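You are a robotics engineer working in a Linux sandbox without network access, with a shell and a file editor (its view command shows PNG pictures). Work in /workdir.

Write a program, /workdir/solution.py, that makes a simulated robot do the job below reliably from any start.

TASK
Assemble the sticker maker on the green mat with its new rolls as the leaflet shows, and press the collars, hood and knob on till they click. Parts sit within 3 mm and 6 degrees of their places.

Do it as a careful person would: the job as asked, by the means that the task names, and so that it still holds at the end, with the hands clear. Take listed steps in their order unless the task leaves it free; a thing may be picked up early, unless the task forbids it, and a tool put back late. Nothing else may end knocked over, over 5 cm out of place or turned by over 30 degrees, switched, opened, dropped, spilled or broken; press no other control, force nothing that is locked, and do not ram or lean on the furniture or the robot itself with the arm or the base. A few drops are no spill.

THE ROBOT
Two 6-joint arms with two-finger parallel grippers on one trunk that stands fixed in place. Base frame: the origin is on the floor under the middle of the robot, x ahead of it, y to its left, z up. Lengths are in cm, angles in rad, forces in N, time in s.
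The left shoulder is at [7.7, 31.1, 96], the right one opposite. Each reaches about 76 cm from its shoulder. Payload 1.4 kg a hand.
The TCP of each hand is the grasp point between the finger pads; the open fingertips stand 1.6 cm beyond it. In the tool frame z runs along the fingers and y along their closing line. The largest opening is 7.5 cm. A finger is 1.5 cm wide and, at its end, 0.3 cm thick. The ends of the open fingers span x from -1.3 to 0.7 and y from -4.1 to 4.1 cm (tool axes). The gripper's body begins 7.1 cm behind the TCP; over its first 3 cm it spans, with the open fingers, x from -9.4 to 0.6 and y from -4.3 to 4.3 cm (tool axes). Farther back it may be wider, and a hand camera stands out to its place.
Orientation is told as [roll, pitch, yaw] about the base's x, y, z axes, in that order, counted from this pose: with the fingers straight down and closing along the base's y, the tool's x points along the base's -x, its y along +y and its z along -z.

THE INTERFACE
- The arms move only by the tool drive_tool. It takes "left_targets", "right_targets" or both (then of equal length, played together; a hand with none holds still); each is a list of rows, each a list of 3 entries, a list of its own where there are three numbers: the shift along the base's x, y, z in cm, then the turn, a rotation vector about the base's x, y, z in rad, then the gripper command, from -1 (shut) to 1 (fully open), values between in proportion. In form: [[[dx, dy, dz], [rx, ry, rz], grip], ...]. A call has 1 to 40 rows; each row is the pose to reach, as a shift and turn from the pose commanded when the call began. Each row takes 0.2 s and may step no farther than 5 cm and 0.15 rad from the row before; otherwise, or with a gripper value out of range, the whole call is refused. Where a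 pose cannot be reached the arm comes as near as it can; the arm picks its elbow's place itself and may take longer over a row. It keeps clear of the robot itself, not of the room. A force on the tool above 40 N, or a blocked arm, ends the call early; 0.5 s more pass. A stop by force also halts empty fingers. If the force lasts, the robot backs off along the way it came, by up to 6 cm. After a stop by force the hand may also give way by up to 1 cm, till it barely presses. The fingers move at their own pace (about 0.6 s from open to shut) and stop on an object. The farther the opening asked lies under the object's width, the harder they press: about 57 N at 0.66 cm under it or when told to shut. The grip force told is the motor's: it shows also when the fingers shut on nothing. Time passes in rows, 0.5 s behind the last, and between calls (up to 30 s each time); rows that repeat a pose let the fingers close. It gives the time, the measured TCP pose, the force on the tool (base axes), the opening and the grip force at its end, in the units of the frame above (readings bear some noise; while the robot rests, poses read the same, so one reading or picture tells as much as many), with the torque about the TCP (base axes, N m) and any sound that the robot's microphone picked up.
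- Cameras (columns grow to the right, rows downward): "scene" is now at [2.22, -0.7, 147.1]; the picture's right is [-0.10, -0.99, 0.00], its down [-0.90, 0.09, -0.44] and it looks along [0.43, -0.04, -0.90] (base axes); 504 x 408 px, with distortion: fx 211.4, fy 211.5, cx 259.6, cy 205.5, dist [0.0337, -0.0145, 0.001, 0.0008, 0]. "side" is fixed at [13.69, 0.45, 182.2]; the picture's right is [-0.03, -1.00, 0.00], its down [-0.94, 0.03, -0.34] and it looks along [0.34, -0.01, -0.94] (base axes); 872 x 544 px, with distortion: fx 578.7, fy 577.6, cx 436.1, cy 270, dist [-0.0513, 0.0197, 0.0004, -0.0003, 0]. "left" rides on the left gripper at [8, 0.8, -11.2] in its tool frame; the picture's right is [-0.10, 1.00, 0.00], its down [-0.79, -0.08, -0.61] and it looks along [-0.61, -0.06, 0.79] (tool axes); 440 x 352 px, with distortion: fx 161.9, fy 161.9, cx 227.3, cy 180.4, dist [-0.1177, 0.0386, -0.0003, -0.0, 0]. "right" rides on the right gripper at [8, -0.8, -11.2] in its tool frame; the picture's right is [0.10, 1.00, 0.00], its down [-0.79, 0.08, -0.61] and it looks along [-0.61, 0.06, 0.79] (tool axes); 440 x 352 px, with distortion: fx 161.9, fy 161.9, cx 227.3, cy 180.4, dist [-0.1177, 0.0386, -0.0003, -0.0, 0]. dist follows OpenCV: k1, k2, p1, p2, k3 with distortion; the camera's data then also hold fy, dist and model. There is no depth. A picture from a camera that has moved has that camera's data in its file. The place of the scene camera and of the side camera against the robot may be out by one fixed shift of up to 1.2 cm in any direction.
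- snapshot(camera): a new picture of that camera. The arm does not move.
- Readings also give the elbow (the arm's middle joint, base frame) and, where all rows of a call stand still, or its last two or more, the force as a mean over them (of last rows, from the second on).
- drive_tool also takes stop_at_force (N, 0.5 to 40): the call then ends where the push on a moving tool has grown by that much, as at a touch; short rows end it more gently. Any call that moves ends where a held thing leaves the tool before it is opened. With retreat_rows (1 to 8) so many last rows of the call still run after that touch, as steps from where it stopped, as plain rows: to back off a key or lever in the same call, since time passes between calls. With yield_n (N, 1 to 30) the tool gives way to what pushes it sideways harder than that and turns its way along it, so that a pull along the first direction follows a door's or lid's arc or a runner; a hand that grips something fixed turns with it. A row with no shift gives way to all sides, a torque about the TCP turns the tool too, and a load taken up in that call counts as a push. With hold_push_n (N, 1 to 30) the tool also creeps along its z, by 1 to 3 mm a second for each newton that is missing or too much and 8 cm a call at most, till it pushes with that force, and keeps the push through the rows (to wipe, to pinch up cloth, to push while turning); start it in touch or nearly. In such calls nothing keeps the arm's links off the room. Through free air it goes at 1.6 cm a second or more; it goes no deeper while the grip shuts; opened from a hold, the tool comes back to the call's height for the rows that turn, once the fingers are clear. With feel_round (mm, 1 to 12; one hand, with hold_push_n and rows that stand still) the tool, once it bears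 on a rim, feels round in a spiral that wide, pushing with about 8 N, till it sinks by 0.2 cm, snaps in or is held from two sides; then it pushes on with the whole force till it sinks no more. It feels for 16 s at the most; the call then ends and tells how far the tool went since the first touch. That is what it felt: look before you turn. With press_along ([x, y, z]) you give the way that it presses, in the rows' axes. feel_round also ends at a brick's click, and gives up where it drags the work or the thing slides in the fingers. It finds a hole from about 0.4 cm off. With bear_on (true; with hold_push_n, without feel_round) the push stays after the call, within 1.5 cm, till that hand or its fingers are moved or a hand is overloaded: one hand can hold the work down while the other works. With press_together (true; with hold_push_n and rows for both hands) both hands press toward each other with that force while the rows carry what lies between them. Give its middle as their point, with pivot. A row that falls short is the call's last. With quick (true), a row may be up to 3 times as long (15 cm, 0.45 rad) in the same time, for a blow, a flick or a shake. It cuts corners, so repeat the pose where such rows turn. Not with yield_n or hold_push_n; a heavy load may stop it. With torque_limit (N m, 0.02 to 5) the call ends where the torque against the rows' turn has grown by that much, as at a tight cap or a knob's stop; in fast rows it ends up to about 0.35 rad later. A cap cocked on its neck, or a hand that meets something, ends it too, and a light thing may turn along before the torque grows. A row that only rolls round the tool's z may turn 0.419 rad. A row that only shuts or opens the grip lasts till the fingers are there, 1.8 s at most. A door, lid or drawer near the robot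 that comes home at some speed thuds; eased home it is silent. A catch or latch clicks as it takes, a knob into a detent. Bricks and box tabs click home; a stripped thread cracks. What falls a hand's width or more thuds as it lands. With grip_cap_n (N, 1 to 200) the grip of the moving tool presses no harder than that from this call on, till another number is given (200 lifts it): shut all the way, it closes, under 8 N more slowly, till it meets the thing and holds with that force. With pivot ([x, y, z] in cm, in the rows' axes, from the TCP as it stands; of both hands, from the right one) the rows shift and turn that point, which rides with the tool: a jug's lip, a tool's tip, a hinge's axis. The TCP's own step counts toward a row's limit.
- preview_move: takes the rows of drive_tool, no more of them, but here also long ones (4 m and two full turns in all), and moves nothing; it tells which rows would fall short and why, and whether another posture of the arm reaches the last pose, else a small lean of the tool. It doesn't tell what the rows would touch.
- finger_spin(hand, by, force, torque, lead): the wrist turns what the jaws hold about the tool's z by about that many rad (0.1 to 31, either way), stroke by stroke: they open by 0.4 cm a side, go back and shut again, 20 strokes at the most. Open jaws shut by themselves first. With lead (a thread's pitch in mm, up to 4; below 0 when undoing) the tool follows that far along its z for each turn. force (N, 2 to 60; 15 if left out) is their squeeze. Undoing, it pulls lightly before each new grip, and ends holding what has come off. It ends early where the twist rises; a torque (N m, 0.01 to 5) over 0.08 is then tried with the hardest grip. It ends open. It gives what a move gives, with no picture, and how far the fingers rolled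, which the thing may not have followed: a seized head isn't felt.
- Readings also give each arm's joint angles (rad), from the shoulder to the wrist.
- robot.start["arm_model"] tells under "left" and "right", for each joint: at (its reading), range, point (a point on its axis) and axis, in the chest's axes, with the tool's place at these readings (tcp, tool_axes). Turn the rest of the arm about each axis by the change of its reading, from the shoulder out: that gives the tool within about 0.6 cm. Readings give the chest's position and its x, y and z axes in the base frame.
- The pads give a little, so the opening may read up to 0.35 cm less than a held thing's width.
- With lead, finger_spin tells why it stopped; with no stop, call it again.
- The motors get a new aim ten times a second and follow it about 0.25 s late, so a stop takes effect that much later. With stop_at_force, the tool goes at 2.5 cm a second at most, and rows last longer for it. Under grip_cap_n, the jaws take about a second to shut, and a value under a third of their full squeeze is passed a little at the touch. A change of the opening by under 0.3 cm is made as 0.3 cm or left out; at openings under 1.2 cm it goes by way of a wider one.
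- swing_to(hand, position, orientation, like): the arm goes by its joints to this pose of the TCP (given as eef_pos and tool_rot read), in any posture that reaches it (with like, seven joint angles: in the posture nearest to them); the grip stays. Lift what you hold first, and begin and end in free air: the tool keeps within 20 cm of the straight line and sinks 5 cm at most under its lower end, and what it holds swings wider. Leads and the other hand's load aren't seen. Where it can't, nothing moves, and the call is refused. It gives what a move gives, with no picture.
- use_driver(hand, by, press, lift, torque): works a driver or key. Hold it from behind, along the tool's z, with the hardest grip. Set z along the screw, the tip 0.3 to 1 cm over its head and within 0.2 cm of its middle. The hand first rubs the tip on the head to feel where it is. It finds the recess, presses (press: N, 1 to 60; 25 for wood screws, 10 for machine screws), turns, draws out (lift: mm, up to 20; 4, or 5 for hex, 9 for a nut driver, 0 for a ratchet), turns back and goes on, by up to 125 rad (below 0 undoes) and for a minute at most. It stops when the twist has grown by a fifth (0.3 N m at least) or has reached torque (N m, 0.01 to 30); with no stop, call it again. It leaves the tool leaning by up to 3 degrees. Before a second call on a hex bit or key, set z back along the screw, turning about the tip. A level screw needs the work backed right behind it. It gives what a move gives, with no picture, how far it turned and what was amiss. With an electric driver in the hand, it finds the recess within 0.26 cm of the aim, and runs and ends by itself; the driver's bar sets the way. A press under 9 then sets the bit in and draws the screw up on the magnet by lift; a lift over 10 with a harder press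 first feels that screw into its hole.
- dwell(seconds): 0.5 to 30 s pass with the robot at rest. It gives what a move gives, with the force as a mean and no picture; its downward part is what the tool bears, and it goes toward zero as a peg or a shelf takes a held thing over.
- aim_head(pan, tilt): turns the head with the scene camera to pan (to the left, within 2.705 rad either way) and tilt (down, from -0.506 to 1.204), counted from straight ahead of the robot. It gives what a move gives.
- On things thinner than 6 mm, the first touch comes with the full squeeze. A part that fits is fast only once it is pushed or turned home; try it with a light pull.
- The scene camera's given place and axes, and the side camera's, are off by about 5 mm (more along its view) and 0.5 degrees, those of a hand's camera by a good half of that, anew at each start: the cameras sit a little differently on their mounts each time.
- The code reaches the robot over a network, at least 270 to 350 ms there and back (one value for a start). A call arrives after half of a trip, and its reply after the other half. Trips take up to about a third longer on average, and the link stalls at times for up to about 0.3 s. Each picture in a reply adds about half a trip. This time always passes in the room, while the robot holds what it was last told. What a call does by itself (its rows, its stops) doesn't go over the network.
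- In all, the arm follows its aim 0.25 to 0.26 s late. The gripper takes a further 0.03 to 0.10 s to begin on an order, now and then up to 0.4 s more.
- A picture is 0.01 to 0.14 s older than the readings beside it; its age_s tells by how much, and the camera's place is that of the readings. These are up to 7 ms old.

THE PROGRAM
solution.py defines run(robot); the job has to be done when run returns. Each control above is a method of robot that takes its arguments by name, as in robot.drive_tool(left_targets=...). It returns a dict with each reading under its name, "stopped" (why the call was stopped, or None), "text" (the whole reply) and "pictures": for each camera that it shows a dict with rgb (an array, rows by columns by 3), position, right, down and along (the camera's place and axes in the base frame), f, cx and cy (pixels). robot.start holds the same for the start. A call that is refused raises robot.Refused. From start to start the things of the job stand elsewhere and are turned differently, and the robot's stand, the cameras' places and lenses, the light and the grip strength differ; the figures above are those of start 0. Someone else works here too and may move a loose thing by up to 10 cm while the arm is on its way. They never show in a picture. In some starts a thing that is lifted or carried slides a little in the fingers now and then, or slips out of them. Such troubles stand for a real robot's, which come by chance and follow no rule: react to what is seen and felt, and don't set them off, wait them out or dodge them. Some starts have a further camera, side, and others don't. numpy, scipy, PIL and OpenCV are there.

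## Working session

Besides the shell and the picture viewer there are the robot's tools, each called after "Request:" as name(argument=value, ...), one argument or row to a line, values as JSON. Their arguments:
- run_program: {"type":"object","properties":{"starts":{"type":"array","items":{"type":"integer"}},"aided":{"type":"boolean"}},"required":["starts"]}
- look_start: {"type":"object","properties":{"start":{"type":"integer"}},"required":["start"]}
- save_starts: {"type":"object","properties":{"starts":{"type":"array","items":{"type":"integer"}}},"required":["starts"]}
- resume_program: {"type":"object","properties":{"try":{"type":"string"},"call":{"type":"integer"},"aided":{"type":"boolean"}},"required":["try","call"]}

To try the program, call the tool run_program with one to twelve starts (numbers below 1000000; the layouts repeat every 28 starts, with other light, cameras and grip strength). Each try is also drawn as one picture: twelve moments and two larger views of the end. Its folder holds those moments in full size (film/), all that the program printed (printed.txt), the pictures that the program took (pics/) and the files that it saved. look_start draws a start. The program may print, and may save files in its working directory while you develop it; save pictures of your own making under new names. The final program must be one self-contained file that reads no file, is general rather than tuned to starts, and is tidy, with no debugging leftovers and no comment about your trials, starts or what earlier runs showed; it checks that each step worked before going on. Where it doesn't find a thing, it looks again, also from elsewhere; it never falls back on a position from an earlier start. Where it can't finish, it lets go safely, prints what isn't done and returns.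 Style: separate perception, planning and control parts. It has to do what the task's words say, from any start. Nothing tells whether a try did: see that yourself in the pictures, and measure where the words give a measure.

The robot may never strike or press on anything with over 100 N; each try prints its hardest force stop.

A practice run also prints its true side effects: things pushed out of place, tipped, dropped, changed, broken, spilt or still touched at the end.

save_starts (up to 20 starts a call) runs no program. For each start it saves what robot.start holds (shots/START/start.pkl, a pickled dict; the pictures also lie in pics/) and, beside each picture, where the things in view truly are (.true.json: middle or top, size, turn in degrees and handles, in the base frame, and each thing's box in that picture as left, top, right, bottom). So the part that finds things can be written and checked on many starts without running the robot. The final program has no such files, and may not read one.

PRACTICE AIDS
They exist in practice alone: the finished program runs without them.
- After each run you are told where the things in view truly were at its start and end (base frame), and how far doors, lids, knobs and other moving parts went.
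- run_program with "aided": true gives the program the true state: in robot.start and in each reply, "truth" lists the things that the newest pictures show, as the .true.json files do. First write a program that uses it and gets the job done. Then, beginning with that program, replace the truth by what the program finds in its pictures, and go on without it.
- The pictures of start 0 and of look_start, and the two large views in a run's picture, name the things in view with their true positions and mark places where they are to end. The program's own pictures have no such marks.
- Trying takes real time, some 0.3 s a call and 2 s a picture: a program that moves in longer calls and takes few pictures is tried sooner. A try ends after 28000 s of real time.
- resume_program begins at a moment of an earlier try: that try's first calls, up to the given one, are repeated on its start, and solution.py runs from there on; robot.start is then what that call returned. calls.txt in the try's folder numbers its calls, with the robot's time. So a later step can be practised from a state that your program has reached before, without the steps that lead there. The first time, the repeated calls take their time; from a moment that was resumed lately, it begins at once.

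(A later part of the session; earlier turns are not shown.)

```bash
cd /workdir; sed -n 1,420p src/70_skills.py
```

```text
# =============================================================================================
# Control: looking, picking, setting down and fitting
# =============================================================================================

# Viewpoints of the left hand as target x, y and yaw; the right hand's are mirrored.
SURVEYS = ([(-7, 27, 0), (9, 27, 0), (0, 32, 1.2), (0, 14, -1.2), (10, 6, -.4), (-8, 4, -.4), (-2, -2, -1.5)],
           [(-15, 36, .8), (2, 40, .3), (17, 34, .2), (18, 16, -.2), (17, 0, -.5), (2, 12, 0), (-15, 14, -1.2),
            (-15, -2, -1.2)])
PARKED = np.array([24., 47., 98.])
PRESS_FORCES = (7, 13, 19, 25, 31)
# Where a part is aimed in turn, from where its pin is seen, until it goes on.
AIMS = [(far * np.cos(2.5 * k), far * np.sin(2.5 * k), 0) for k, far in enumerate([0] * 2 + [.12] * 5 + [.2] * 6)]


class Load:
    """A held part, with its pose in the tool's frame and the fingers' opening on it."""

    def __init__(self, part, frame, hold, width):
        self.part, self.frame, self.width = part, frame, width
        self.origin, self.hold_width = part.frame, hold.width
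        self.tries = self.misses = 0  # at fitting it, and at pressing it onto its pin
        self.clicks = np.inf  # those heard before the last try

    @property
    def hold(self):
        return Hold(inverse(self.frame), self.hold_width, 0)


def between_pads(kind, held, hold):
    """The held pose with a small part's axis squared to the pads and centred between them."""
    if kind in LARGE:
        return held
    gripped = UP * apply(hold.frame, .8 * UP)[2]
    turn = turn_onto(held[:3, 2], unit(held[:3, 2] * [1, 0, 1])) @ held[:3, :3]
    return pose(turn, apply(held, gripped) * [1, 0, 1] - turn @ gripped)


class Worker:
    """Works with one hand at a time, while the other waits at its side of the table."""

    def __init__(self, robot):
        self.robot, self.scene = robot, Scene()
        self.arms = [Arm(robot, name) for name in SIDES]
        self.arm = None

    @property
    def load(self):
        return self.arm.load if self.arm else None

    # ---- Moving about ----

    def balls(self):
        opening = max(self.arm.width, (self.arm.grip + 1) * FULL_OPENING / 2)
        balls = gripper_balls(round(opening, 1), self.arm.side)
        return np.r_[balls, part_balls(self.load.part.kind, self.load.frame)] if self.load else balls

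    def travel(self, goal):
        """Goes to a pose over the top of things, by a higher way if one falls short; tells if it got there."""
        lowest = 4. if self.load else 11.
        return any(self.arm.swing(safe_route(self.arm, goal, self.balls(), self.scene.hazards(), lowest + more))
                   for more in (0, 4, 8))

    def go_above(self, tool, least):
        if not self.travel(raised(tool, self.balls(), self.scene.obstacles(), least)):
            self.arm.shunned.append(tool)
            raise Mishap('the %s hand does not get where it should' % self.arm.name)

    def rise(self, by):
        self.arm.move(shifted(self.arm.pose, by * UP), 2.)

    def park(self):
        if self.arm:
            self.travel(self.arm.model.from_base @ pose(tool_turn(0), PARKED * [1, self.arm.side, 1]))
            self.arm = None

    def use(self, arm):
        if arm is not self.arm:
            self.park()
            self.arm = arm

    def use_loaded(self):
        """Turns to the hand that holds a part; tells whether one does."""
        for arm in self.arms:
            if arm.load:
                self.use(arm)
        return self.load is not None

    # ---- Looking ----

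    def picture(self):
        held = [(self.load.part.shape, self.arm.pose @ self.load.frame)] if self.load else []
        return self.arm.look(self.scene.things() + held)

    def look(self):
        """Takes a picture, and checks the held part and the loose ones against it."""
        view = self.picture()
        if self.load:
            self.check_load(view)
            opaque = [solid for solid in self.load.part.shape if solid is not HOOD_SHELL]
            view.blocked |= silhouette(view, [(opaque, self.tool_in(view) @ self.load.frame)])
        if view.on_grid:
            self.scene.add(view)
        return view

    def tool_in(self, view):
        return view.frame @ inverse(self.arm.mount)

    def check_grip(self):
        if self.load and self.arm.width < self.load.width - min(.4, .6 * self.load.width):
            part, self.arm.load = self.load.part, None
            self.scene.lose(part, self.arm.pose[:3, 3])
            raise Mishap('the %s slipped out of the fingers' % part.kind)

    def check_load(self, view):
        """Follows the held part if it has slid in the fingers."""
        self.check_grip()
        slide = slide_in_hand(self.load.part.kind, self.load.frame, view, self.arm.mount, self.scene.things())
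        if slide.any():
            print('The %s has slid in the fingers.' % self.load.part.kind)
            self.load.frame = shifted(self.load.frame, slide)
        self.note('inhand', slide, self.load, view)

    def note(self, *facts):
        pass

    def look_at(self, target, yaw, far):
        tool = viewpoint(self.arm, np.asarray(target, float), yaw, far, self.balls(), self.scene.hazards())
        return self.look() if tool is not None and self.travel(tool) else None

    def survey(self, arm, targets):
        self.use(arm)
        arm.aim_opening(FULL_OPENING)
        views = [self.look_at([x, y * arm.side, 0], yaw * arm.side, 26) for x, y, yaw in targets]
        return [view for view in views if view]

    def look_around(self, arm, point, far):
        """Pictures of a place from three directions."""
        self.use(arm)
        if not self.load:
            arm.aim_opening(FULL_OPENING)
        bearing = np.arctan2(*(point - arm.shoulder)[1::-1])
        for turn in (-.7, 0, .7):
            self.look_at(np.r_[point[:2], 1.], bearing + turn, far)

    def nearest_first(self, point):
        """The arms in the order in which they are handy for a look at a point."""
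        return sorted(self.arms, key=lambda arm: reach_to(point, [arm]) - (arm is self.arm) * (40 if self.load else 4))

    def find(self, part):
        """Looks for a lost part where it last was, and then all over the table with the free hands."""
        part.searches += 1
        looks = [partial(self.survey, arm, targets) for targets in SURVEYS[::-1] for arm in self.arms if not arm.load]
        if part.last_seen is not None:
            looks[:0] = [partial(self.look_around, arm, part.last_seen, 26) for arm in self.nearest_first(part.last_seen)]
        for look in looks:
            look()
            if self.scene.find(part):
                part.searches = 0
                return True
        return False

    def inspect(self, part):
        """A closer look at a part that leans or lies, if it has not had one there; tells whether it took it."""
        if is_upright(part.frame) or part.inspected == part.valid_from:
            return False
        part.inspected = part.valid_from
        middle = apply(part.frame, middle_of(part.kind))
        self.look_around(self.nearest_first(middle)[0], middle, 17)
        if not self.scene.find(part) and part.frame is not None:
            self.scene.lose(part)
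        return True

    def refit(self, part, view):
        """Brings a resting part's pose up to date from a close picture; tells how far that moved it."""
        if part.lost:
            raise Mishap('the %s has been moved' % part.kind)
        views, before = [view], part.frame
        if view.on_grid and not is_upright(before):
            earlier = [(v, v.blocked) for v in self.scene.views[part.valid_from:-1]]
            views += [v for v, _ in closest_sights(earlier, before[:3, 3], 3)]
        is_base = part is self.scene.base
        shape, others = self.scene.outline(part), self.scene.beside(part)
        faint = self.scene.faint(part)
        least = (.27 if faint else .38) * (1 if view.on_grid else .7)
        fit = followed(shape, before, views, others, least + .07)
        self.note('refit', part, twist_between(before, fit.frame), fit, view)
        if fit.count < (100 if is_base else 6):
            raise Mishap('the %s is not to be seen from here' % part.kind)
        if fit.support < least and not (is_base and faint and stands_out(shape, fit, views, others)):
            self.scene.lose(part)
            raise Mishap('the %s is not where it was' % part.kind)
        if not is_base or fit.count > 200:
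            part.frame = fit.frame
        return length(part.frame[:3, 3] - before[:3, 3])

    # ---- Handling ----

    def approach(self, part, grip, height, within, tries):
        """Settles by a height over a grip, which is given in the part's frame; tells what is left."""
        tool = part.frame @ grip
        if clearance(tool, self.balls(), self.scene.obstacles(part)) < -.15:
            raise Mishap('there is no room to take the %s as it lies' % part.kind)
        off = self.arm.settle(shifted(tool, height * UP), within, tries)
        if tries and off > .6:
            raise Mishap('the hand does not get to the %s' % part.kind)
        return off

    def pick(self, part, leg):
        arm, hold = leg.arm, leg.hold
        self.use(arm)
        spin = inverse(part.frame) @ leg.take
        grip = spin @ hold.frame
        arm.aim_opening(hold.width + 2 * FINGER_GAP)
        self.go_above(leg.take @ hold.frame, 3.5)
        if self.refit(part, self.look()) > 1:
            raise Mishap('the %s has shifted' % part.kind)
        arm.move(shifted(part.frame @ grip, 2.5 * UP), 2.)
        self.refit(part, self.look())
        self.approach(part, grip, 1.2, .15, 2)
        self.approach(part, grip, 0, .12, 3)
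        for _ in range(3):
            self.refit(part, self.look())
            seen, left = (self.approach(part, grip, 0, .15, tries) for tries in (0, 2))
            if max(seen, left) < .25:
                break
        self.note('grasp', twist_between(arm.pose, part.frame @ grip))
        if left > .3:
            raise Mishap('the hand does not get to the %s' % part.kind)
        if part.kind == 'guide' and not is_upright(part.frame):
            arm.steer(part.frame @ grip, .3)
        arm.set_opening(0)
        if not max(hold.width - .55, .03) < arm.width < hold.width + .3:
            self.scene.lose(part)
            raise Mishap('the fingers did not shut on the %s' % part.kind)
        view = self.picture()
        rest = refined(self.scene.outline(part), part.frame, [view], self.scene.things(part)).frame
        held = between_pads(part.kind, inverse(self.tool_in(view)) @ rest @ spin, hold)
        self.note('held', twist_between(inverse(hold.frame), held), twist_between(inverse(self.tool_in(view)) @ rest @ spin, held), arm.width)
        arm.load = Load(part, held, hold, arm.width)
        part.frame, part.held = None, True
        self.rise(2.5)
        self.look()

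    def tool_for(self, frame, height=0.):
        """The tool's pose that has the held part by this height above a pose."""
        return shifted(frame, height * UP) @ inverse(self.load.frame)

    def let_go(self, load):
        self.arm.load = None
        self.arm.set_opening(load.hold_width + 2 * FINGER_GAP)
        self.rise(5.)

    def put_down(self, frame):
        part, arm = self.load.part, self.arm
        self.go_above(self.tool_for(frame), 1.5)
        self.look()
        arm.settle(self.tool_for(frame, .7), .15, 3)
        self.look()
        arm.settle(self.tool_for(frame, .35), .15, 2)
        arm.move(self.tool_for(frame, -.15), .2)
        rest = arm.pose @ self.load.frame
        axis = UP if tilt_of(frame) < 1 else unit(rest[:3, 2] * [1, 1, 0])
        turn = turn_onto(rest[:3, 2], axis) @ rest[:3, :3] if part.kind in ROUND else frame[:3, :3]
        spot = apply(rest, middle_of(part.kind) * (tilt_of(frame) > 1))[:2]
        self.scene.set_down(part, rested(part.kind, turn[None], spot[None], [])[0])
        self.let_go(self.load)
        self.refit(part, self.look())

    def offset_from(self, frame):
        """How far the held part lies beside a pose, and how high above it."""
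        offset = (self.arm.pose @ self.load.frame)[:3, 3] - frame[:3, 3]
        return length(offset[:2]), offset[2]

    def sink_to(self, frame, height):
        self.arm.steer(self.tool_for(frame), max(self.offset_from(frame)[1] - height, 0))

    def has_clicked(self):
        return self.arm.clicks > self.load.clicks

    def press(self, forces, deepest=np.inf):
        """Pushes down ever harder, until the held part clicks or has sunk that deep, and eases off."""
        arm, lead, start = self.arm, np.zeros(6), self.arm.pose @ self.load.frame
        for goal in [arm.lead_for(force, start[:3, 3]) for force in forces]:
            lead = goal * arm.lean(goal - lead)
            self.note('press', arm.clicks, round(self.offset_from(start)[1], 2))
            if self.has_clicked() or self.offset_from(start)[1] < -deepest:
                break
        arm.lean(-lead)

    def feel_on(self, step, seat):
        """Sets the held part on the tip of its pin, again and again till it sinks; tells whether it has.

        The joints have play, so only a picture at the touch tells where the part is.
        """
        base, load, pressed = self.scene.base, self.load, False
        for looks_left in range(8, -1, -1):
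            self.refit(base, self.look())
            beside, height = self.offset_from(base.frame @ seat)
            self.note('touch', twist_between(base.frame @ seat, self.arm.pose @ load.frame))
            if height < step.entry - .25 or not looks_left:
                return height < step.entry - .25 and beside < .35
            aim = base.frame @ shifted(seat, AIMS[load.misses % len(AIMS)])
            pressed = self.offset_from(aim)[0] < .2 and height < step.entry + .35 and not pressed
            if pressed:
                self.press((1.5, 2.7, 4), .35)
                load.misses += 1
            else:
                self.note('peck', load.misses)
                self.arm.peck(self.tool_for(aim), np.clip(height - step.entry - .12, 0, .3), step.kind not in LARGE)
            if step.clicks and self.has_clicked():
                return True

    def thread(self, step, seat):
        """Gets the held part's bore over its pin; the seat is given in the base's frame."""
        base = self.scene.base
        for _ in range(4):
            if self.arm.settle(self.tool_for(base.frame @ seat, step.clear + 1.1), .15, 3) > .7:
                raise Mishap('the hand does not get to the place of the %s' % step.kind)
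            self.refit(base, self.look())
            for height in (step.clear + .65, step.clear + .25, step.entry - .4):
                self.sink_to(base.frame @ seat, height)
            if self.feel_on(step, seat):
                return
            self.rise(1.5 + step.clear - step.entry)
        raise Mishap('the %s does not go onto its place' % step.kind)

    def lower_onto(self, step, seat):
        for height in np.linspace(self.offset_from(seat)[1], 0, int(step.entry / 1.3) + 2)[1:]:
            self.sink_to(seat, height)
        self.note('lowered', twist_between(seat, self.arm.pose @ self.load.frame))

    def leave_on(self, step, load):
        load.part.frame, load.part.seat, load.part.held = None, step.seat, False
        self.let_go(load)

    def click_home(self, step, seat):
        """Presses a threaded part until its click is heard; tells whether it was."""
        for _ in range(3):
            if not self.has_clicked():
                self.lower_onto(step, seat)
            if not self.has_clicked():
                self.press(PRESS_FORCES)
            self.note('pressed', twist_between(seat, self.arm.pose @ self.load.frame))
            if self.has_clicked():
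                return True
            self.look()
        return False

    def slide_home(self, step, seat):
        """Takes a threaded part down and lets go; tells whether it is seen to sit."""
        arm, load = self.arm, self.load
        for force in (3, 7, 11):
            self.lower_onto(step, seat)
            if self.offset_from(seat)[1] > .15:
                self.press([force])
            self.note('pressed', twist_between(seat, self.arm.pose @ self.load.frame))
            self.leave_on(step, load)
            gap = self.gap_under(load.part, self.look())
            if gap < .25:
                return True
            arm.settle(shifted(seat, gap * UP) @ inverse(load.frame), .12, 4)
            arm.set_opening(0)
            arm.load, load.part.seat, load.part.held = load, None, True
            self.check_grip()
        return False

    def fit(self, step, seat):
        """Puts the held part on its seat, which is given in the base's frame.

        A part that has clicked is left there, whatever else has gone amiss.
        """
        base, load = self.scene.base, self.load
        self.go_above(self.tool_for(base.frame @ seat), step.clear + 1.5)
        if self.refit(base, self.look()) > 1:
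            raise Mishap('the base has shifted')
        load.tries, load.clicks = load.tries + 1, self.arm.clicks
        try:
            self.thread(step, seat)
            if not (self.click_home if step.clicks else self.slide_home)(step, base.frame @ seat):
                raise Mishap('the %s does not go home' % step.kind)
        finally:
            if step.clicks and self.arm.clicks > load.clicks:
                self.leave_on(step, load)

    def gap_under(self, part, view):
        """How high a part is seen to stand above its seat."""
        seat = self.scene.frame_of(part)
        others = [thing for thing in self.scene.things(part) if thing[0] is not SHAPES['hood']]
        fits = [fit_edges(part.shape, shifted(seat, gap * UP), [view], [.07, .07, .3, .02, .02, .02], others, (4, 3, 2, 1.5, 1.5))
                for gap in (0, .6, 1.2, 1.8, 2.4, 3.)]
        fit = max(fits, key=lambda fit: fit.support + .1 * (fit is fits[0]))
        self.note('seated', part, twist_between(seat, fit.frame), fit, view, [round(f.support, 2) for f in fits])
        if fit.support < .25:
            self.scene.lose(part)
            raise Mishap('the %s does not sit in its place' % part.kind)
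        return fit.frame[2, 3] - seat[2, 3]

    def set_aside(self):
        """Puts the held part down on a free spot of the mat, at worst just as it hangs in the fingers.

        While the base is lost, only the spot that the part came from is known to be free.
        """
        part, here = self.load.part, self.arm.pose @ self.load.frame
        if self.scene.base.lost:
            return self.put_down(self.load.origin)
        frames, costs = relay_poses(self.scene, part, here[:3, 3], False)
        choices = [lookalikes(part.kind, frame) for frame in [self.load.origin, *frames]]
        costs = np.repeat([3., *costs], [len(choice) for choice in choices])
        frame = plan_held(self.scene, part, np.concatenate(choices), self.arm, self.load.hold, costs)
        if frame is None:
            turns = about(2, np.radians([0, -30, 30])) @ here[:3, :3]
            frames, costs = free_poses(part.kind, turns, self.scene.things() + self.scene.furniture, 20, 4., here[:3, 3])
            frame = plan_held(self.scene, part, frames, self.arm, self.load.hold, costs) if len(frames) else None
        self.put_down(self.load.origin if frame is None else frame)

    def recover(self):
        """Gets the hand clear after a mishap, with the part still in it if it has not slipped out."""
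        if self.arm is None:
```

```bash
cd /workdir; sed -n 420,600p src/70_skills.py; cat src/60_arm.py
```

```text
        if self.arm is None:
            return
        self.arm.shunned.append(self.arm.pose)
        for attempt in range(4):
            try:
                self.check_grip()
                if self.load and attempt > 1:
                    self.scene.lose(self.load.part, self.arm.pose[:3, 3])
                    self.arm.load = None
                if not self.load and self.arm.grip < -.99:
                    self.arm.set_opening(max(self.arm.width, 1.) + 2 * FINGER_GAP)
                least = 5. if self.load and self.load.tries else 1.
                self.arm.move(raised(self.arm.pose, self.balls(), self.scene.obstacles(), least), 2.)
                return
            except Mishap as mishap:
                print('Note: %s.' % mishap)


# =============================================================================================
# Control: the job
# =============================================================================================

class Assembler(Worker):

    def find_table(self):
        """Parks the hands, finds the mat and surveys what lies on and around it."""
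        for arm in self.arms:
            arm.swing([pose(tool_turn(0), PARKED * [1, arm.side, 1])])
        for aim in (None, (0, 1.1), (.3, 1.), (-.3, 1.)):
            if aim:
                self.robot.aim_head(pan=aim[0], tilt=aim[1])
            mat, greenness = find_mat(View(self.robot.snapshot(camera='scene')['pictures']['scene']))
            if greenness > .35:
                break
        else:
            raise Impasse('the green mat is not to be seen')
        self.scene = Scene()
        self.scene.furniture.append(([TRUNK], inverse(mat)))
        for arm in self.arms:
            arm.model = ArmModel(arm.side, mat)
        for arm in self.arms:
            views = self.survey(arm, SURVEYS[0])
            arm.mount = fit_mount(arm.told_mount, views, arm.width)[0]
        leaflet = find_leaflet(self.scene.views)
        self.scene.furniture += [leaflet] if leaflet else []
        for part in self.scene.parts:
            self.scene.find(part)
        return True

    def find_lost(self, needed):
        """Looks for the lost parts. The job can go on without those that it does not need yet."""
        for part in self.scene.parts:
            if part.lost and not part.searches and not self.use_loaded():
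                self.find(part)
        for kind in ('base', needed):
            parts = [part for part in self.scene.parts if part.kind == kind and part.seat is None]
            while all(part.lost for part in parts) and not self.find(parts[0]):
                if self.use_loaded():
                    self.set_aside()
                elif parts[0].searches > 2:
                    raise Impasse('the %s is not to be found' % kind)

    def seat_base(self):
        """Moves the bare base if it is badly placed."""
        self.find_lost('base')
        if self.use_loaded():
            self.set_aside()
            return False
        goals, costs = base_goals(self.scene, self.arms)
        leg = plan_leg(self.scene, self.scene.base, goals, self.arms, costs) if len(goals) else None
        if leg:
            self.note('leg', self.scene.base, leg)
            self.pick(self.scene.base, leg)
            self.put_down(leg.put)
        return True

    def stand_up(self, step):
        """Brings a round part that leans or lies one carry nearer to standing; tells whether none is left.

        The way to a far part is open only while the base is bare.
        """
        self.find_lost('base')
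        if self.use_loaded():
            self.set_aside()
            return False
        for part in self.scene.loose(step.kind):
            if part.kind in ROUND and not is_upright(part.frame):
                if self.inspect(part):
                    return False
                leg = plan_leg(self.scene, part, self.scene.goals(step), self.arms)
                if leg:
                    self.note('leg', part, leg)
                    self.pick(part, leg)
                    self.put_down(leg.put)
                    return False
        return True

    def advance(self, step):
        """One carry toward a step; tells whether that has done it."""
        scene = self.scene
        if scene.fitted(step):
            return True
        self.find_lost(step.kind)
        if self.use_loaded():
            put = plan_held(scene, self.load.part, scene.goals(step), self.arm, self.load.hold)
            if put is None or self.load.tries > (2 if step.kind == 'guide' else 1):
                self.set_aside()
                return False
        else:
            if any(self.inspect(part) for part in scene.loose(step.kind)):
                return False
            legs = [(plan_leg(scene, part, scene.goals(step), self.arms), part) for part in scene.loose(step.kind)]
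            if not any(leg for leg, _ in legs):
                raise Impasse('there is no way to take the %s to its place' % step.kind)
            leg, part = min([pair for pair in legs if pair[0]], key=lambda pair: pair[0].cost)
            self.note('leg', part, leg)
            seat = inverse(scene.base.frame) @ leg.put
            self.pick(part, leg)
            if not leg.last:
                self.put_down(leg.put)
                return False
            if scene.base.lost:
                raise Mishap('the base has been moved')
            put = scene.base.frame @ seat
        self.fit(step, inverse(scene.base.frame) @ put)
        return True

    def persist(self, action, *arguments):
        """Repeats an action until it is done, getting over mishaps."""
        for _ in range(14):
            try:
                if action(*arguments):
                    return
            except Mishap as mishap:
                print('Note: %s.' % mishap)
                self.recover()
        raise Impasse('too much went amiss')

    def assemble(self):
        self.persist(self.find_table)
        self.persist(self.seat_base)
        for step in STEPS:
            self.persist(self.stand_up, step)
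        self.persist(self.seat_base)
        for step in STEPS:
            self.persist(self.advance, step)

    def withdraw(self):
        """Sets down what the hand may still hold, and takes the hand clear."""
        if self.use_loaded():
            self.set_aside()
        self.park()
        return True


def run(robot):
    assembler = Assembler(robot)
    for stage in (assembler.assemble, lambda: assembler.persist(assembler.withdraw)):
        try:
            stage()
        except Impasse as impasse:
            print('Cannot go on: %s.' % impasse)
    undone = [step.kind for step in STEPS if not assembler.scene.fitted(step)]
    print('Not fitted: %s.' % ', '.join(undone) if undone else 'The sticker maker is assembled.')

# =============================================================================================
# Control: one arm
# =============================================================================================

ROW_SHIFT, ROW_TURN, MOST_ROWS = 4.5, .135, 38
CORRECTION = .7  # the arm tends to overshoot in small moves
SHAKE = np.array([.016, 0, -.016, .026, .026, .026])  # rad, enough to overcome the joints' friction
JOINT_STIFFNESS = 100 * np.array([80., 80., 80., 10., 10., 10.])  # N cm per rad


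class Mishap(Exception):
    """Something did not go as planned."""


class Stopped(Mishap):
    """A move was ended early by a force or a blocked arm."""


class Impasse(Exception):
    """There is no way to go on with the job."""


class ArmModel:
    """Learns from the grid how the hand's true pose differs from the pose that is read.

    The state holds joint offsets, sag under gravity, offsets of the tool and of the robot's
    base, and a remainder that fades as the arm moves on.
    """

    LOCAL = np.array([.08] * 3 + [.003] * 3)
    SPREAD = np.r_[[.03] * 6, [3e-4] * 4, [.2] * 3, [.004] * 3, [1.3] * 3, [.01, .01, .015], LOCAL]

    def __init__(self, side, mat):
        self.side, self.from_base = side, inverse(mat)
        self.state, self.covariance = np.zeros(len(self.SPREAD)), np.diag(self.SPREAD ** 2)
        self.last = None

    def nearness(self, read):
        if self.last is None:
            return 0.
        moved = twist_between(self.last, read)
        return np.exp(-(length(moved[:3]) / 15) ** 2 - (length(moved[3:]) / .6) ** 2)

    def features(self, read):
        jac = jacobian(joints_for(read, self.side), self.side)
        jac = np.kron(np.eye(2), self.from_base[:3, :3]) @ jac
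        nominal = self.from_base @ read
        world = np.eye(6)
        world[:3, 3:] = np.cross(np.eye(3), nominal[:3, 3]).T
        return np.c_[jac, jac[:, 1:5] * jac[2, 1:5], np.kron(np.eye(2), nominal[:3, :3]), world,
                     np.eye(6) * self.nearness(read)]

    def true_pose(self, read):
        return twisted(self.from_base @ read, self.features(read) @ self.state)

    def read_pose(self, true):
        read = inverse(self.from_base) @ true
        for _ in range(3):
            read = inverse(self.from_base) @ twisted(self.from_base @ read, twist_between(self.true_pose(read), true))
        return read

    def joints(self, true):
        """Roughly the joint readings for a true pose or a stack of them."""
        offset = pose(rotation(self.state[19:22]), self.state[16:19])
        return joints_for(inverse(offset @ self.from_base) @ true, self.side) - self.state[:6]

    def margin(self, true):
        """The joints' room at a true pose or a stack, both as they are read and as the links stand."""
        q = self.joints(true)
        links = pose(self.from_base[:3, :3].T @ true[..., :3, :3], forward(q, self.side)[..., :3, 3])
        return np.minimum(joint_margin(q), joint_margin(joints_for(links, self.side)))

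    def rough_pose(self, q):
        offset = pose(rotation(self.state[19:22]), self.state[16:19])
        return offset @ self.from_base @ forward(q + self.state[:6], self.side)

    def doubt(self, read):
        rows = self.features(read)[:2]
        return np.sqrt(np.diag(rows @ self.covariance @ rows.T).max() + .2 ** 2)

    def learn(self, read, true, spread):
        fade = np.r_[np.ones(len(self.state) - 6), np.full(6, self.nearness(read))]
        self.state *= fade
        self.covariance *= np.outer(fade, fade)
        self.covariance[-6:, -6:] += np.diag(self.LOCAL ** 2 * (1.3 - fade[-1] ** 2))
        self.last = read
        rows = self.features(read)
        surprise = twist_between(self.from_base @ read, true) - rows @ self.state
        expected = np.diag(rows @ self.covariance @ rows.T) + spread ** 2
        self.covariance[-6:, -6:] += np.diag(np.maximum(surprise ** 2 - 9 * expected, 0))
        gain = self.covariance @ rows.T @ np.linalg.inv(rows @ self.covariance @ rows.T + np.diag(spread ** 2))
        self.state += gain @ surprise
        self.covariance -= gain @ rows @ self.covariance


class Arm:
    """Moves one hand to poses given in the mat's frame and takes its pictures."""

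    def __init__(self, robot, name):
        self.robot, self.name, self.side = robot, name, SIDES[name]
        self.grip, self.load, self.clicks, self.mat_colour = 1., None, 0, None
        self.shunned = []  # poses at which something has gone amiss
        self.take(robot.start)
        view = View(robot.start['pictures'][name])
        self.told_mount = inverse(self.read) @ view.told
        self.mount = fit_mount(self.told_mount, [view], self.width)[0]
        self.model = ArmModel(self.side, np.eye(4))

    def take(self, reply):
        turn = Rotation.from_euler('xyz', reply[self.name + '_tool_rot']).as_matrix()
        self.read = pose(turn @ FINGERS_DOWN, reply[self.name + '_eef_pos'])
        self.width = reply[self.name + '_grip_width']
        heard = ' '.join(line for line in reply.get('text', '').splitlines() if line.startswith('heard'))
        self.clicks += heard.count('snap') + heard.count('click') - heard.count('pop')

    @property
    def pose(self):
        return self.model.true_pose(self.read)

    @property
    def shoulder(self):
        return apply(self.model.from_base, shoulder(self.side))

    def drive(self, twists):
        """Plays shifts and turns, given along the base's axes from the commanded pose."""
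        rows = [[list(map(float, t[:3])), list(map(float, t[3:])), self.grip] for t in twists]
        try:
            reply = self.robot.drive_tool(**{self.name + '_targets': rows})
        except self.robot.Refused as refusal:
            raise Mishap('a move was refused (%s)' % refusal)
        self.take(reply)
        if reply['stopped']:
            raise Stopped('the %s hand was stopped (%s)' % (self.name, reply['stopped']))

    def follow(self, reads):
        """Goes through read poses that lie close to one another; tells whether it got to their end."""
        start = self.read
        while len(reads):
            twists = []
            for read in reads[:MOST_ROWS]:
                twists.append(twist_between(start, read))
                if length(twists[-1][3:]) > 2.6:
                    break
            self.drive(twists)
            start, reads = reads[len(twists) - 1], reads[len(twists):]
            if length(start[:3, 3] - self.read[:3, 3]) > 3:
                return False
        return True

    def way_to(self, goal):
        return twist_between(self.read, self.model.read_pose(goal))

    def shift(self, twist, step, rests=2):
        """A straight move, with rows at its end in which the arm comes to rest."""
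        count = int(max(length(twist[:3]) / step, length(twist[3:]) / ROW_TURN)) + 1
        self.follow([twisted(self.read, twist * min((k + 1) / count, 1)) for k in range(count + rests)])

    def move(self, goal, step=2.):
        self.shift(self.way_to(goal), step)

    def steer(self, goal, down):
        """Goes down by so much, and makes up for what the hand lies beside the goal."""
        twist = CORRECTION * self.way_to(goal)
        twist[2] = -down
        self.shift(twist, max(length(twist[:3]) / 3.5, .01) if down < .35 else .3)

    def peck(self, goal, down, shake):
        """Lifts the hand off what it bears on and sets it down anew, nearer to the goal and lower by so much.

        A shake in between has the joints come to rest from the same side each time.
        """
        q = joints_for(self.read, self.side)
        aside = twist_between(forward(q, self.side), forward(within_limits(q + shake * SHAKE), self.side))
        twist = CORRECTION * self.way_to(goal)
        twist[2] = -down
        lifts = [1.] * 7 + [.75, .55, .38, .23, .11, .04, 0, 0]
        asides = [0, 1, 1, .6, .3, .1] + [0] * 9
        rows = np.outer(lifts, np.r_[2.4 * UP, 0, 0, 0]) + np.outer(asides, aside) + twist
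        self.drive([np.r_[1.5 * UP, 0, 0, 0], *rows])

    def lean(self, twist):
        """Changes the command of a hand that bears on something; tells whether the push still stands."""
        count = int(max(length(twist[:3]) / ROW_SHIFT, length(twist[3:]) / ROW_TURN, 2)) + 1
        try:
            self.drive(np.outer(np.minimum(np.arange(1, count + 2) / count, 1), twist))
        except Stopped:
            return False
        return True

    def settle(self, goal, within, tries):
        """Corrects the pose, as the soft joints come to rest beside their aim. Tells what is left.

        It gives up where the hand comes no nearer, as something may be in its way.
        """
        offs = []
        while True:
            twist = twist_between(self.pose, goal)
            off = max(length(twist[:2]), .5 * abs(twist[2]), 7 * length(twist[3:]))
            if off < within or len(offs) == tries or len(offs) > 1 and off > max(.5, .7 * offs[-1]):
                return off
            offs.append(off)
            self.shift(self.way_to(goal) * (1 if off > .3 else CORRECTION), .8)

    def swing(self, goals):
        """A move by the joints through several poses, easing in and out lest the arm ring."""
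        joints = [joints_for(self.read, self.side)]
        joints += [within_limits(joints_for(self.model.read_pose(goal), self.side)) for goal in goals]
        rows, shares = [self.read], np.linspace(0, 1, 101)
        for start, goal in zip(joints[:-1], joints[1:]):
            fine = forward(start + np.outer(shares, goal - start), self.side)
            steps = np.maximum(length(np.diff(fine[:, :3, 3], axis=0)) / ROW_SHIFT,
                               length(rotvec(fine[1:, :3, :3] @ inverse(fine[:-1])[:, :3, :3])) / ROW_TURN)
            way = np.r_[0, np.cumsum(steps)]
            if way[-1] > .02:
                time = np.linspace(0, 1, int(way[-1] * 1.5) + 4)[1:]
                gone = np.interp(way[-1] * time ** 2 * (3 - 2 * time), way, shares)
                rows += list(forward(start + np.outer(gone, goal - start), self.side))
        return self.follow(rows[1:] + rows[-1:] * 2)

    def lead_for(self, force, point):
        """How far the command must lead the hand to push straight down at a point, as the joints give."""
        q = joints_for(self.read, self.side)
        jac = jacobian(q, self.side).T
        arm = self.model.from_base[:3, :3].T @ (point - self.pose[:3, 3])
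        torques = -force * (jac[:, :3] + np.cross(jac[:, 3:], arm))[:, 2]
        return twist_between(self.read, forward(within_limits(q + torques / JOINT_STIFFNESS), self.side))

    def aim_opening(self, opening):
        """The fingers go to this opening with the next move."""
        self.grip = float(np.clip(2 * opening / FULL_OPENING - 1, -1, 1))

    def set_opening(self, opening):
        self.aim_opening(opening)
        self.drive([np.zeros(6)])

    def snapshot(self, doubt, things):
        """A picture with the camera's expected pose, and the pose that the grid gives, or None."""
        view = View(self.robot.snapshot(camera=self.name)['pictures'][self.name])
        self.read = view.told @ inverse(self.told_mount)
        view.block_hand(self.mount, self.width)
        view.block_trunk()
        view.frame = self.pose @ self.mount
        view.taken = silhouette(view, things)
        view.tinted = view.taken & ~silhouette(view, [([s for s in shape if s is not HOOD_SHELL], at) for shape, at in things])
        fit, lead = register_on_grid(view, doubt) or (None, 0)
        sure = lead > 4 and length(twist_between(view.frame, fit.frame)[3:]) < .03 + .1 * doubt
        return view, fit if sure else None

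    def look(self, things):
        """A picture, placed by the grid if it can be. One that surprises is taken again after a rest."""
        def surprises(fit):
            return length((fit.frame @ inverse(self.mount) - self.pose)[:3, 3]) > 2.2 * doubt

        doubt = self.model.doubt(self.read)
        view, fit = self.snapshot(doubt, things)
        if not fit or surprises(fit):
            self.take(self.robot.dwell(seconds=1.))
            view, fit = self.snapshot(max(doubt, .4), things)
        if fit and (fit.share > .8 or not surprises(fit)):
            spread = np.repeat([.02 + length(fit.spread[:3]), .001 + length(fit.spread[3:])], 3)
            self.model.learn(self.read, fit.frame @ inverse(self.mount), spread)
            view.frame, view.on_grid = fit.frame, True
        green = mat_and_wood(cv2.medianBlur(view.rgb, 3))[0] & ~view.blocked
        if green.sum() > 1500 or self.mat_colour is None:
            self.mat_colour = np.median(view.rgb[green], 0) if green.any() else np.array([90., 125, 100])
        view.labels = colour_labels(view, self.mat_colour)
        return view
```

```bash
cd /workdir/dev; cat build.py; cat r_full.py; cat r_drop.py; cat tools.py; cat t69.py; cat lg.sh
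```

```text
import glob,sys,os
def text(upto=None):
    return ''.join(open(f).read() for f in sorted(glob.glob('/workdir/src/[0-9]*.py')))
if __name__=='__main__':
    t=text(); open('/workdir/dev/lib.py','w').write(t)
    if len(sys.argv)>1 and sys.argv[1]=='final': open('/workdir/solution.py','w').write(t.rstrip()+'\n')
    elif len(sys.argv)>1: open('/workdir/solution.py','w').write(t+'\n'+open('/workdir/dev/spy.py').read()+'\n'+open(sys.argv[1]).read())
    print(len(t.split('\n')),'lines')
import time as _time, traceback, io, builtins
KIND={'sticker maker base':'base','adhesive roll':'adhesive roll','pinch roller':'roller','backing paper roll':'backing roll','take-up spool':'spool','exit guide':'guide','retaining collar':'collar','clear hood':'hood','winding knob':'knob'}
LOG=open('log.txt','w',buffering=1); _print=builtins.print; SPY=[None]; MAT=[None]
def log(*a): _print('%4d'%(len(SPY[0].log)-1),*a,file=LOG)
def print(*a): log('!!',*a); _print(len(SPY[0].log)-1,*a)
def mm(t): return '[%s | %s]'%(' '.join('%.1f'%x for x in t[:3]*10),' '.join('%.1f'%x for x in np.degrees(t[3:])))
def desc(T): return 'y%.0f p%.0f'%(np.degrees(np.arctan2(-T[0,1],T[1,1])),np.degrees(np.arcsin(-T[2,0])))
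def terr(kind,frame):
    T=SPY[0].log[-1][2].get('truth') or []
    for n,k,r in SPY[0].log:
        if MAT[0] is not None: break
        for t in r.get('truth') or []:
            if 'board' in t['name']: MAT[0]=flat_pose(*t['centre'],np.radians(t['yaw']+90))
    if MAT[0] is None: return ''
    c=apply(frame,middle_of(kind)); o=[(apply(inverse(MAT[0]),t['centre'])-c,t['tilt']) for t in T if KIND.get(t['name'])==kind]
    if not o: return 'T?'
    d,tl=min(o,key=lambda x:length(x[0])); return 'T(%s t%.0f/%.0f)'%(' '.join('%.1f'%x for x in d*10),tl,np.degrees(tilt_of(frame)))
class Stop(BaseException): pass
class Dev(Assembler):
    def note(s,tag,*f):
        if tag=='inhand': log('   inhand',f[0] if f[0].any() else '','w%.2f'%s.arm.width,terr(f[1].part.kind,s.tool_in(f[2])@f[1].frame),'' if f[2].on_grid else 'OFFGRID')
        elif tag in('refit','seated'): log('  ',tag,f[0].kind,mm(f[1]),'%.2f n%d'%(f[2].support,f[2].count),terr(f[0].kind,f[2].frame) if f[0].kind!='base' else '','' if f[3].on_grid else 'OFFGRID',*[[float(x) for x in y] for y in f[4:]])
        elif tag=='leg': l=f[1]; log('LEG',f[0].kind,l.arm.name,'c%.1f w%.1f'%(l.cost,l.hold.width),'take',desc(l.take@l.hold.frame),l.take[:2,3],'t%.0f'%np.degrees(tilt_of(l.take)),'put',desc(l.put@l.hold.frame),l.put[:2,3],'t%.0f'%np.degrees(tilt_of(l.put)),'' if l.last else 'relay')
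        elif tag=='press': r=SPY[0].log[-1][2]; log('   press',*f,r[s.arm.name+'_wrist_force'])
        else: log('  ',tag,*[mm(x) if np.shape(x)==(6,) else x for x in f])
    def look(s):
        if len(SPY[0].log)>900: raise Stop()
        return Assembler.look(s)
VIEWS=[]; ME=[]; _look=Arm.look
def spy_look(arm,glass):
    v=_look(arm,glass); s=ME[0]
    VIEWS.append(dict(v.__dict__,rgb=None,labels=None,tinted=None,taken=None,blocked=np.packbits(v.blocked),call=len(SPY[0].log)-1,arm=arm.name,mount=arm.mount,mat_colour=arm.mat_colour,width_=arm.width,load=s.load and (s.load.part.kind,s.load.frame),things=[(p.kind,s.scene.frame_of(p)) for p in s.scene.parts])); return v
Arm.look=spy_look
def run(robot):
    SPY[0]=robot=Spy(robot); t0=_time.process_time(); a=Dev(robot); ME.append(a)
    try:
        for stage in (a.assemble, lambda: a.persist(a.withdraw)):
            try: stage()
            except Impasse as e: print('Cannot go on:',e)
        print('LEFT',[st.kind for st in STEPS if not a.scene.fitted(st)])
    except (Exception,Stop): print(traceback.format_exc()[-900:])
    finally:
        log('cpu %.0f'%(_time.process_time()-t0))
        for i,(n,k,r) in enumerate(robot.log):
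            if n=='dwell': log('dwell',i)
            if n=='drive_tool' and 'reach' in r['text']: log('short',i,[l[:100] for l in r['text'].split('\n') if 'reach' in l])
        robot.save(); pickle.dump((inverse(a.arms[0].model.from_base),VIEWS),open('views.pkl','wb'))
import time as _time, traceback, io, builtins
KIND={'sticker maker base':'base','adhesive roll':'adhesive roll','pinch roller':'roller','backing paper roll':'backing roll','take-up spool':'spool','exit guide':'guide','retaining collar':'collar','clear hood':'hood','winding knob':'knob'}
LOG=open('log.txt','w',buffering=1); _print=builtins.print; SPY=[None]; MAT=[None]
def log(*a): _print('%4d'%(len(SPY[0].log)-1),*a,file=LOG)
def print(*a): log('!!',*a); _print(len(SPY[0].log)-1,*a)
def mm(t): return '[%s | %s]'%(' '.join('%.1f'%x for x in t[:3]*10),' '.join('%.1f'%x for x in np.degrees(t[3:])))
def desc(T): return 'y%.0f p%.0f'%(np.degrees(np.arctan2(-T[0,1],T[1,1])),np.degrees(np.arcsin(-T[2,0])))
def terr(kind,frame):
    T=SPY[0].log[-1][2].get('truth') or []
    for n,k,r in SPY[0].log:
        if MAT[0] is not None: break
        for t in r.get('truth') or []:
            if 'board' in t['name']: MAT[0]=flat_pose(*t['centre'],np.radians(t['yaw']+90))
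    if MAT[0] is None: return ''
    c=apply(frame,middle_of(kind)); o=[(apply(inverse(MAT[0]),t['centre'])-c,t['tilt']) for t in T if KIND.get(t['name'])==kind]
    if not o: return 'T?'
    d,tl=min(o,key=lambda x:length(x[0])); return 'T(%s t%.0f/%.0f)'%(' '.join('%.1f'%x for x in d*10),tl,np.degrees(tilt_of(frame)))
class Stop(BaseException): pass
class Dev(Assembler):
    def note(s,tag,*f):
        if tag=='inhand': log('   inhand',f[0] if f[0].any() else '','w%.2f'%s.arm.width,terr(f[1].part.kind,s.tool_in(f[2])@f[1].frame),'' if f[2].on_grid else 'OFFGRID')
        elif tag in('refit','seated'): log('  ',tag,f[0].kind,mm(f[1]),'%.2f n%d'%(f[2].support,f[2].count),terr(f[0].kind,f[2].frame) if f[0].kind!='base' else '','' if f[3].on_grid else 'OFFGRID',*[[float(x) for x in y] for y in f[4:]])
        elif tag=='leg': l=f[1]; log('LEG',f[0].kind,l.arm.name,'c%.1f w%.1f'%(l.cost,l.hold.width),'take',desc(l.take@l.hold.frame),l.take[:2,3],'t%.0f'%np.degrees(tilt_of(l.take)),'put',desc(l.put@l.hold.frame),l.put[:2,3],'t%.0f'%np.degrees(tilt_of(l.put)),'' if l.last else 'relay')
        elif tag=='press': r=SPY[0].log[-1][2]; log('   press',*f,r[s.arm.name+'_wrist_force'])
        else: log('  ',tag,*[mm(x) if np.shape(x)==(6,) else x for x in f])
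    def look(s):
        if len(SPY[0].log)>1000: raise Stop()
        return Assembler.look(s)
VIEWS=[]; ME=[]; _look=Arm.look
def spy_look(arm,glass):
    v=_look(arm,glass); s=ME[0]
    VIEWS.append(dict(v.__dict__,rgb=None,labels=None,tinted=None,taken=None,blocked=np.packbits(v.blocked),call=len(SPY[0].log)-1,arm=arm.name,mount=arm.mount,mat_colour=arm.mat_colour,width_=arm.width,load=s.load and (s.load.part.kind,s.load.frame),things=[(p.kind,s.scene.frame_of(p)) for p in s.scene.parts])); return v
Arm.look=spy_look
def run(robot):
    SPY[0]=robot=Spy(robot); t0=_time.process_time(); a=Dev(robot); ME.append(a)
    try:
        for stage in (a.assemble, lambda: a.persist(a.withdraw)):
            try: stage()
            except Impasse as e: print('Cannot go on:',e)
        print('LEFT',[st.kind for st in STEPS if not a.scene.fitted(st)])
    except (Exception,Stop): print(traceback.format_exc()[-900:])
    finally:
        log('cpu %.0f'%(_time.process_time()-t0))
        for i,(n,k,r) in enumerate(robot.log):
            if n=='dwell': log('dwell',i)
            if n=='drive_tool' and 'reach' in r['text']: log('short',i,[l[:100] for l in r['text'].split('\n') if 'reach' in l])
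        robot.save(); pickle.dump((inverse(a.arms[0].model.from_base),VIEWS),open('views.pkl','wb'))

DROPS=[]; _drive=Arm.drive; _run=run
def drop_drive(arm,twists):
    s=ME[0]
    if arm.load and len(twists)>14 and arm.load.part.kind in DROPS and not arm.load.tries:
        DROPS.remove(arm.load.part.kind); k=RNG.integers(4,8); g=float(np.clip(2*(arm.width+1.2)/FULL_OPENING-1,-1,1))
        rows=[[list(map(float,t[:3])),list(map(float,t[3:])),-1. if i<k else g] for i,t in enumerate(twists[:k+3])]
        arm.take(arm.robot.drive_tool(**{arm.name+'_targets':rows})); print('TEST DROP',arm.load.part.kind,arm.pose[:3,3].round())
        _drive(arm,[np.zeros(6)]); raise Stopped('test')
    _drive(arm,twists)
Arm.drive=drop_drive
def run(robot):
    global RNG
    RNG=np.random.default_rng(int(abs(sum(robot.start['left_eef_pos']))*100))
    DROPS.extend(RNG.choice(['roller','guide','spool','adhesive roll','backing roll','collar','hood','knob','guide','spool','knob','hood'],2,replace=False))
    _run(robot)
import pickle,glob,sys,os,time
sys.path.insert(0,'/workdir/tmp'); sys.path.insert(0,'/workdir/dev')
from lib import *
from mont import mont
np.set_printoptions(precision=2,suppress=True,linewidth=170)
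KIND={'sticker maker base':'base','adhesive roll':'adhesive roll','pinch roller':'roller','backing paper roll':'backing roll','take-up spool':'spool','exit guide':'guide','retaining collar':'collar','clear hood':'hood','winding knob':'knob'}
def mkview(d):
    v=View.__new__(View); v.__dict__.update(d); return v
def load(run):
    mat,V=pickle.load(open(f'/workdir/runs/{run}/views.pkl','rb')); log=pickle.load(open(f'/workdir/runs/{run}/log.pkl','rb'))
    return mat,[mkview(d) for d in V],log
def alltruth(log):
    out=[]
    for n,k,r in log[::-1]:
        for t in r.get('truth') or []:
            if not any(o['name']==t['name'] and (length(np.array(o['centre'])-t['centre'])<1 or KIND.get(t['name']) not in('roller','collar')) for o in out): out.append(t)
    return out
def draw(v,things,ctr,s=5,half=45,step=.12,col=(255,255,0)):
    c=np.round(v.project(np.array(ctr,float))).astype(int)-half
    im=cv2.warpAffine(np.ascontiguousarray(v.rgb[...,::-1]),np.array([[s,0,-c[0]*s],[0,s,-c[1]*s]],float),(2*half*s,2*half*s),flags=cv2.INTER_CUBIC)
    for shape,M in things:
        eye=apply(inverse(M),v.eye); P,_=edge_points(shape,eye,step); P=P[~hides(shape,P,eye)]
        for p in (v.project(apply(M,P))-c)*s:
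            if abs(p).max()<5000: cv2.circle(im,tuple(np.round(p).astype(int)),0,col,1)
    return im
RUNS=['010_start1','010_start9']+['011_start%d'%s for s in (0,4,5,12,13,14,15,17,18,20,25,27)]
def truth_mat(log,mat):
    m=[t for t in alltruth(log) if 'board' in t['name']]
    return flat_pose(*m[0]['centre'],np.radians(m[0]['yaw']+90)) if m else flat_pose(55,-2,74.9)
def truth_things(log,mat):
    Mt=truth_mat(log,mat); out=[]
    for t in alltruth(log):
        if t['name'] in KIND: out.append((KIND[t['name']],apply(inverse(Mt),t['centre']),np.radians(t['yaw'])-yaw_of(Mt),t['tilt']))
    return out
def load2(run):
    mat,V=pickle.load(open(f'/workdir/runs/{run}/views.pkl','rb')); log=pickle.load(open(f'/workdir/runs/{run}/log.pkl','rb')); out={}
    for d in V:
        v=mkview(d); v.rgb=np.ascontiguousarray(log[v.call][2]['pictures'][v.arm]['rgb'],np.uint8); v.blocked=np.unpackbits(v.blocked)[:v.height*v.width].reshape(v.height,v.width)>0; out[v.call]=v
    return mat,out,log
def tr(log,call,name,mat):
    return [(apply(inverse(mat),t['centre']),t['tilt'],t['yaw']) for t in log[call][2].get('truth') or [] if name in t['name']]
def shot(v,ctr,s=5,half=45,kinds=None):
    th=[(SHAPES[k],f) for k,f in v.things if f is not None and (kinds is None or k in kinds)]
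    if v.load: th.append((SHAPES[v.load[0]],v.frame@inverse(v.mount)@v.load[1]))
    if ctr is None: ctr=(v.frame@inverse(v.mount))[:3,3]
    im=draw(v,th,ctr,s,half,.25); cv2.putText(im,str(v.call),(4,16),0,.6,(0,255,255),2); return im
from tools import *
import re
def scene_at(v):
    sc=Scene(); b=v.things[0][1]
    for p,(k,f) in zip(sc.parts,v.things):
        st=[s for s in STEPS if s.kind==k and f is not None and b is not None and length((b@s.seat-f)[:3,3])<.01]
        if st: p.seat=st[0].seat
        else: p.frame=f
    return sc
def chance(shape,frame,views,things):
    return np.median([refined(shape,shifted(frame,n),views,things,(1.5,1.5)).support for n in 1.1*about(2,np.radians([20,110,200,290])+yaw_of(frame))[:,:,0]])
def one(run):
    mat,V,log=load2(run); rng=np.random.default_rng(0); out=[]
    for l in open('/workdir/runs/%s/log.txt'%run):
        w=l.split()
        if w[1]!='refit' or w[2] not in('base','hood'): continue
        v=V[int(w[0])]; sc=scene_at(v); p=[p for p in sc.parts if p.kind==w[2]][0]
        if p.frame is None or not(w[2]=='hood' or v.load and v.load[0] in('hood','knob')): continue
        sh,ot=sc.outline(p),sc.beside(p); g=followed(sh,p.frame,[v],ot,.3); c=chance(sh,g.frame,[v],ot)
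        a=rng.uniform(0,6.3); wrong=p.frame@flat_pose(*(rng.uniform(1.5,5)*np.array([np.cos(a),np.sin(a)])),0,rng.normal()*.1)
        b=followed(sh,wrong,[v],ot,.34); cb=chance(sh,b.frame,[v],ot)
        out.append(((w[2],v.load and v.load[0]),g.support,c,b.support,cb,length((b.frame-g.frame)[:3,3])))
    return out
from multiprocessing import Pool
runs=[os.path.basename(d) for d in sorted(glob.glob('/workdir/runs/042_*'))]+['039_start17','039_start18','039_start26']
R=sum(Pool(2).map(one,runs),[])
for key in {r[0] for r in R}:
    X=np.array([r[1:] for r in R if r[0]==key]); W=X[X[:,4]>.4]
    print(key,len(X),'good',np.percentile(X[:,0],[0,5,50]),'ratio',np.percentile(X[:,0]/X[:,1],[0,5,50]),'wrong',np.percentile(W[:,2],[50,95,100]),'ratio',np.percentile(W[:,2]/W[:,3],[50,95,100]))
#!/bin/bash
# lg.sh RUN a b [exclude-regex]
awk -v a=$2 -v b=$3 '$1>=a && $1<=b && $2!="dwell" && $2!="short"' /workdir/runs/$1/log.txt | grep -vE "${4:-ZZZ}" | sed 's/  */ /g' | cut -c1-150
```

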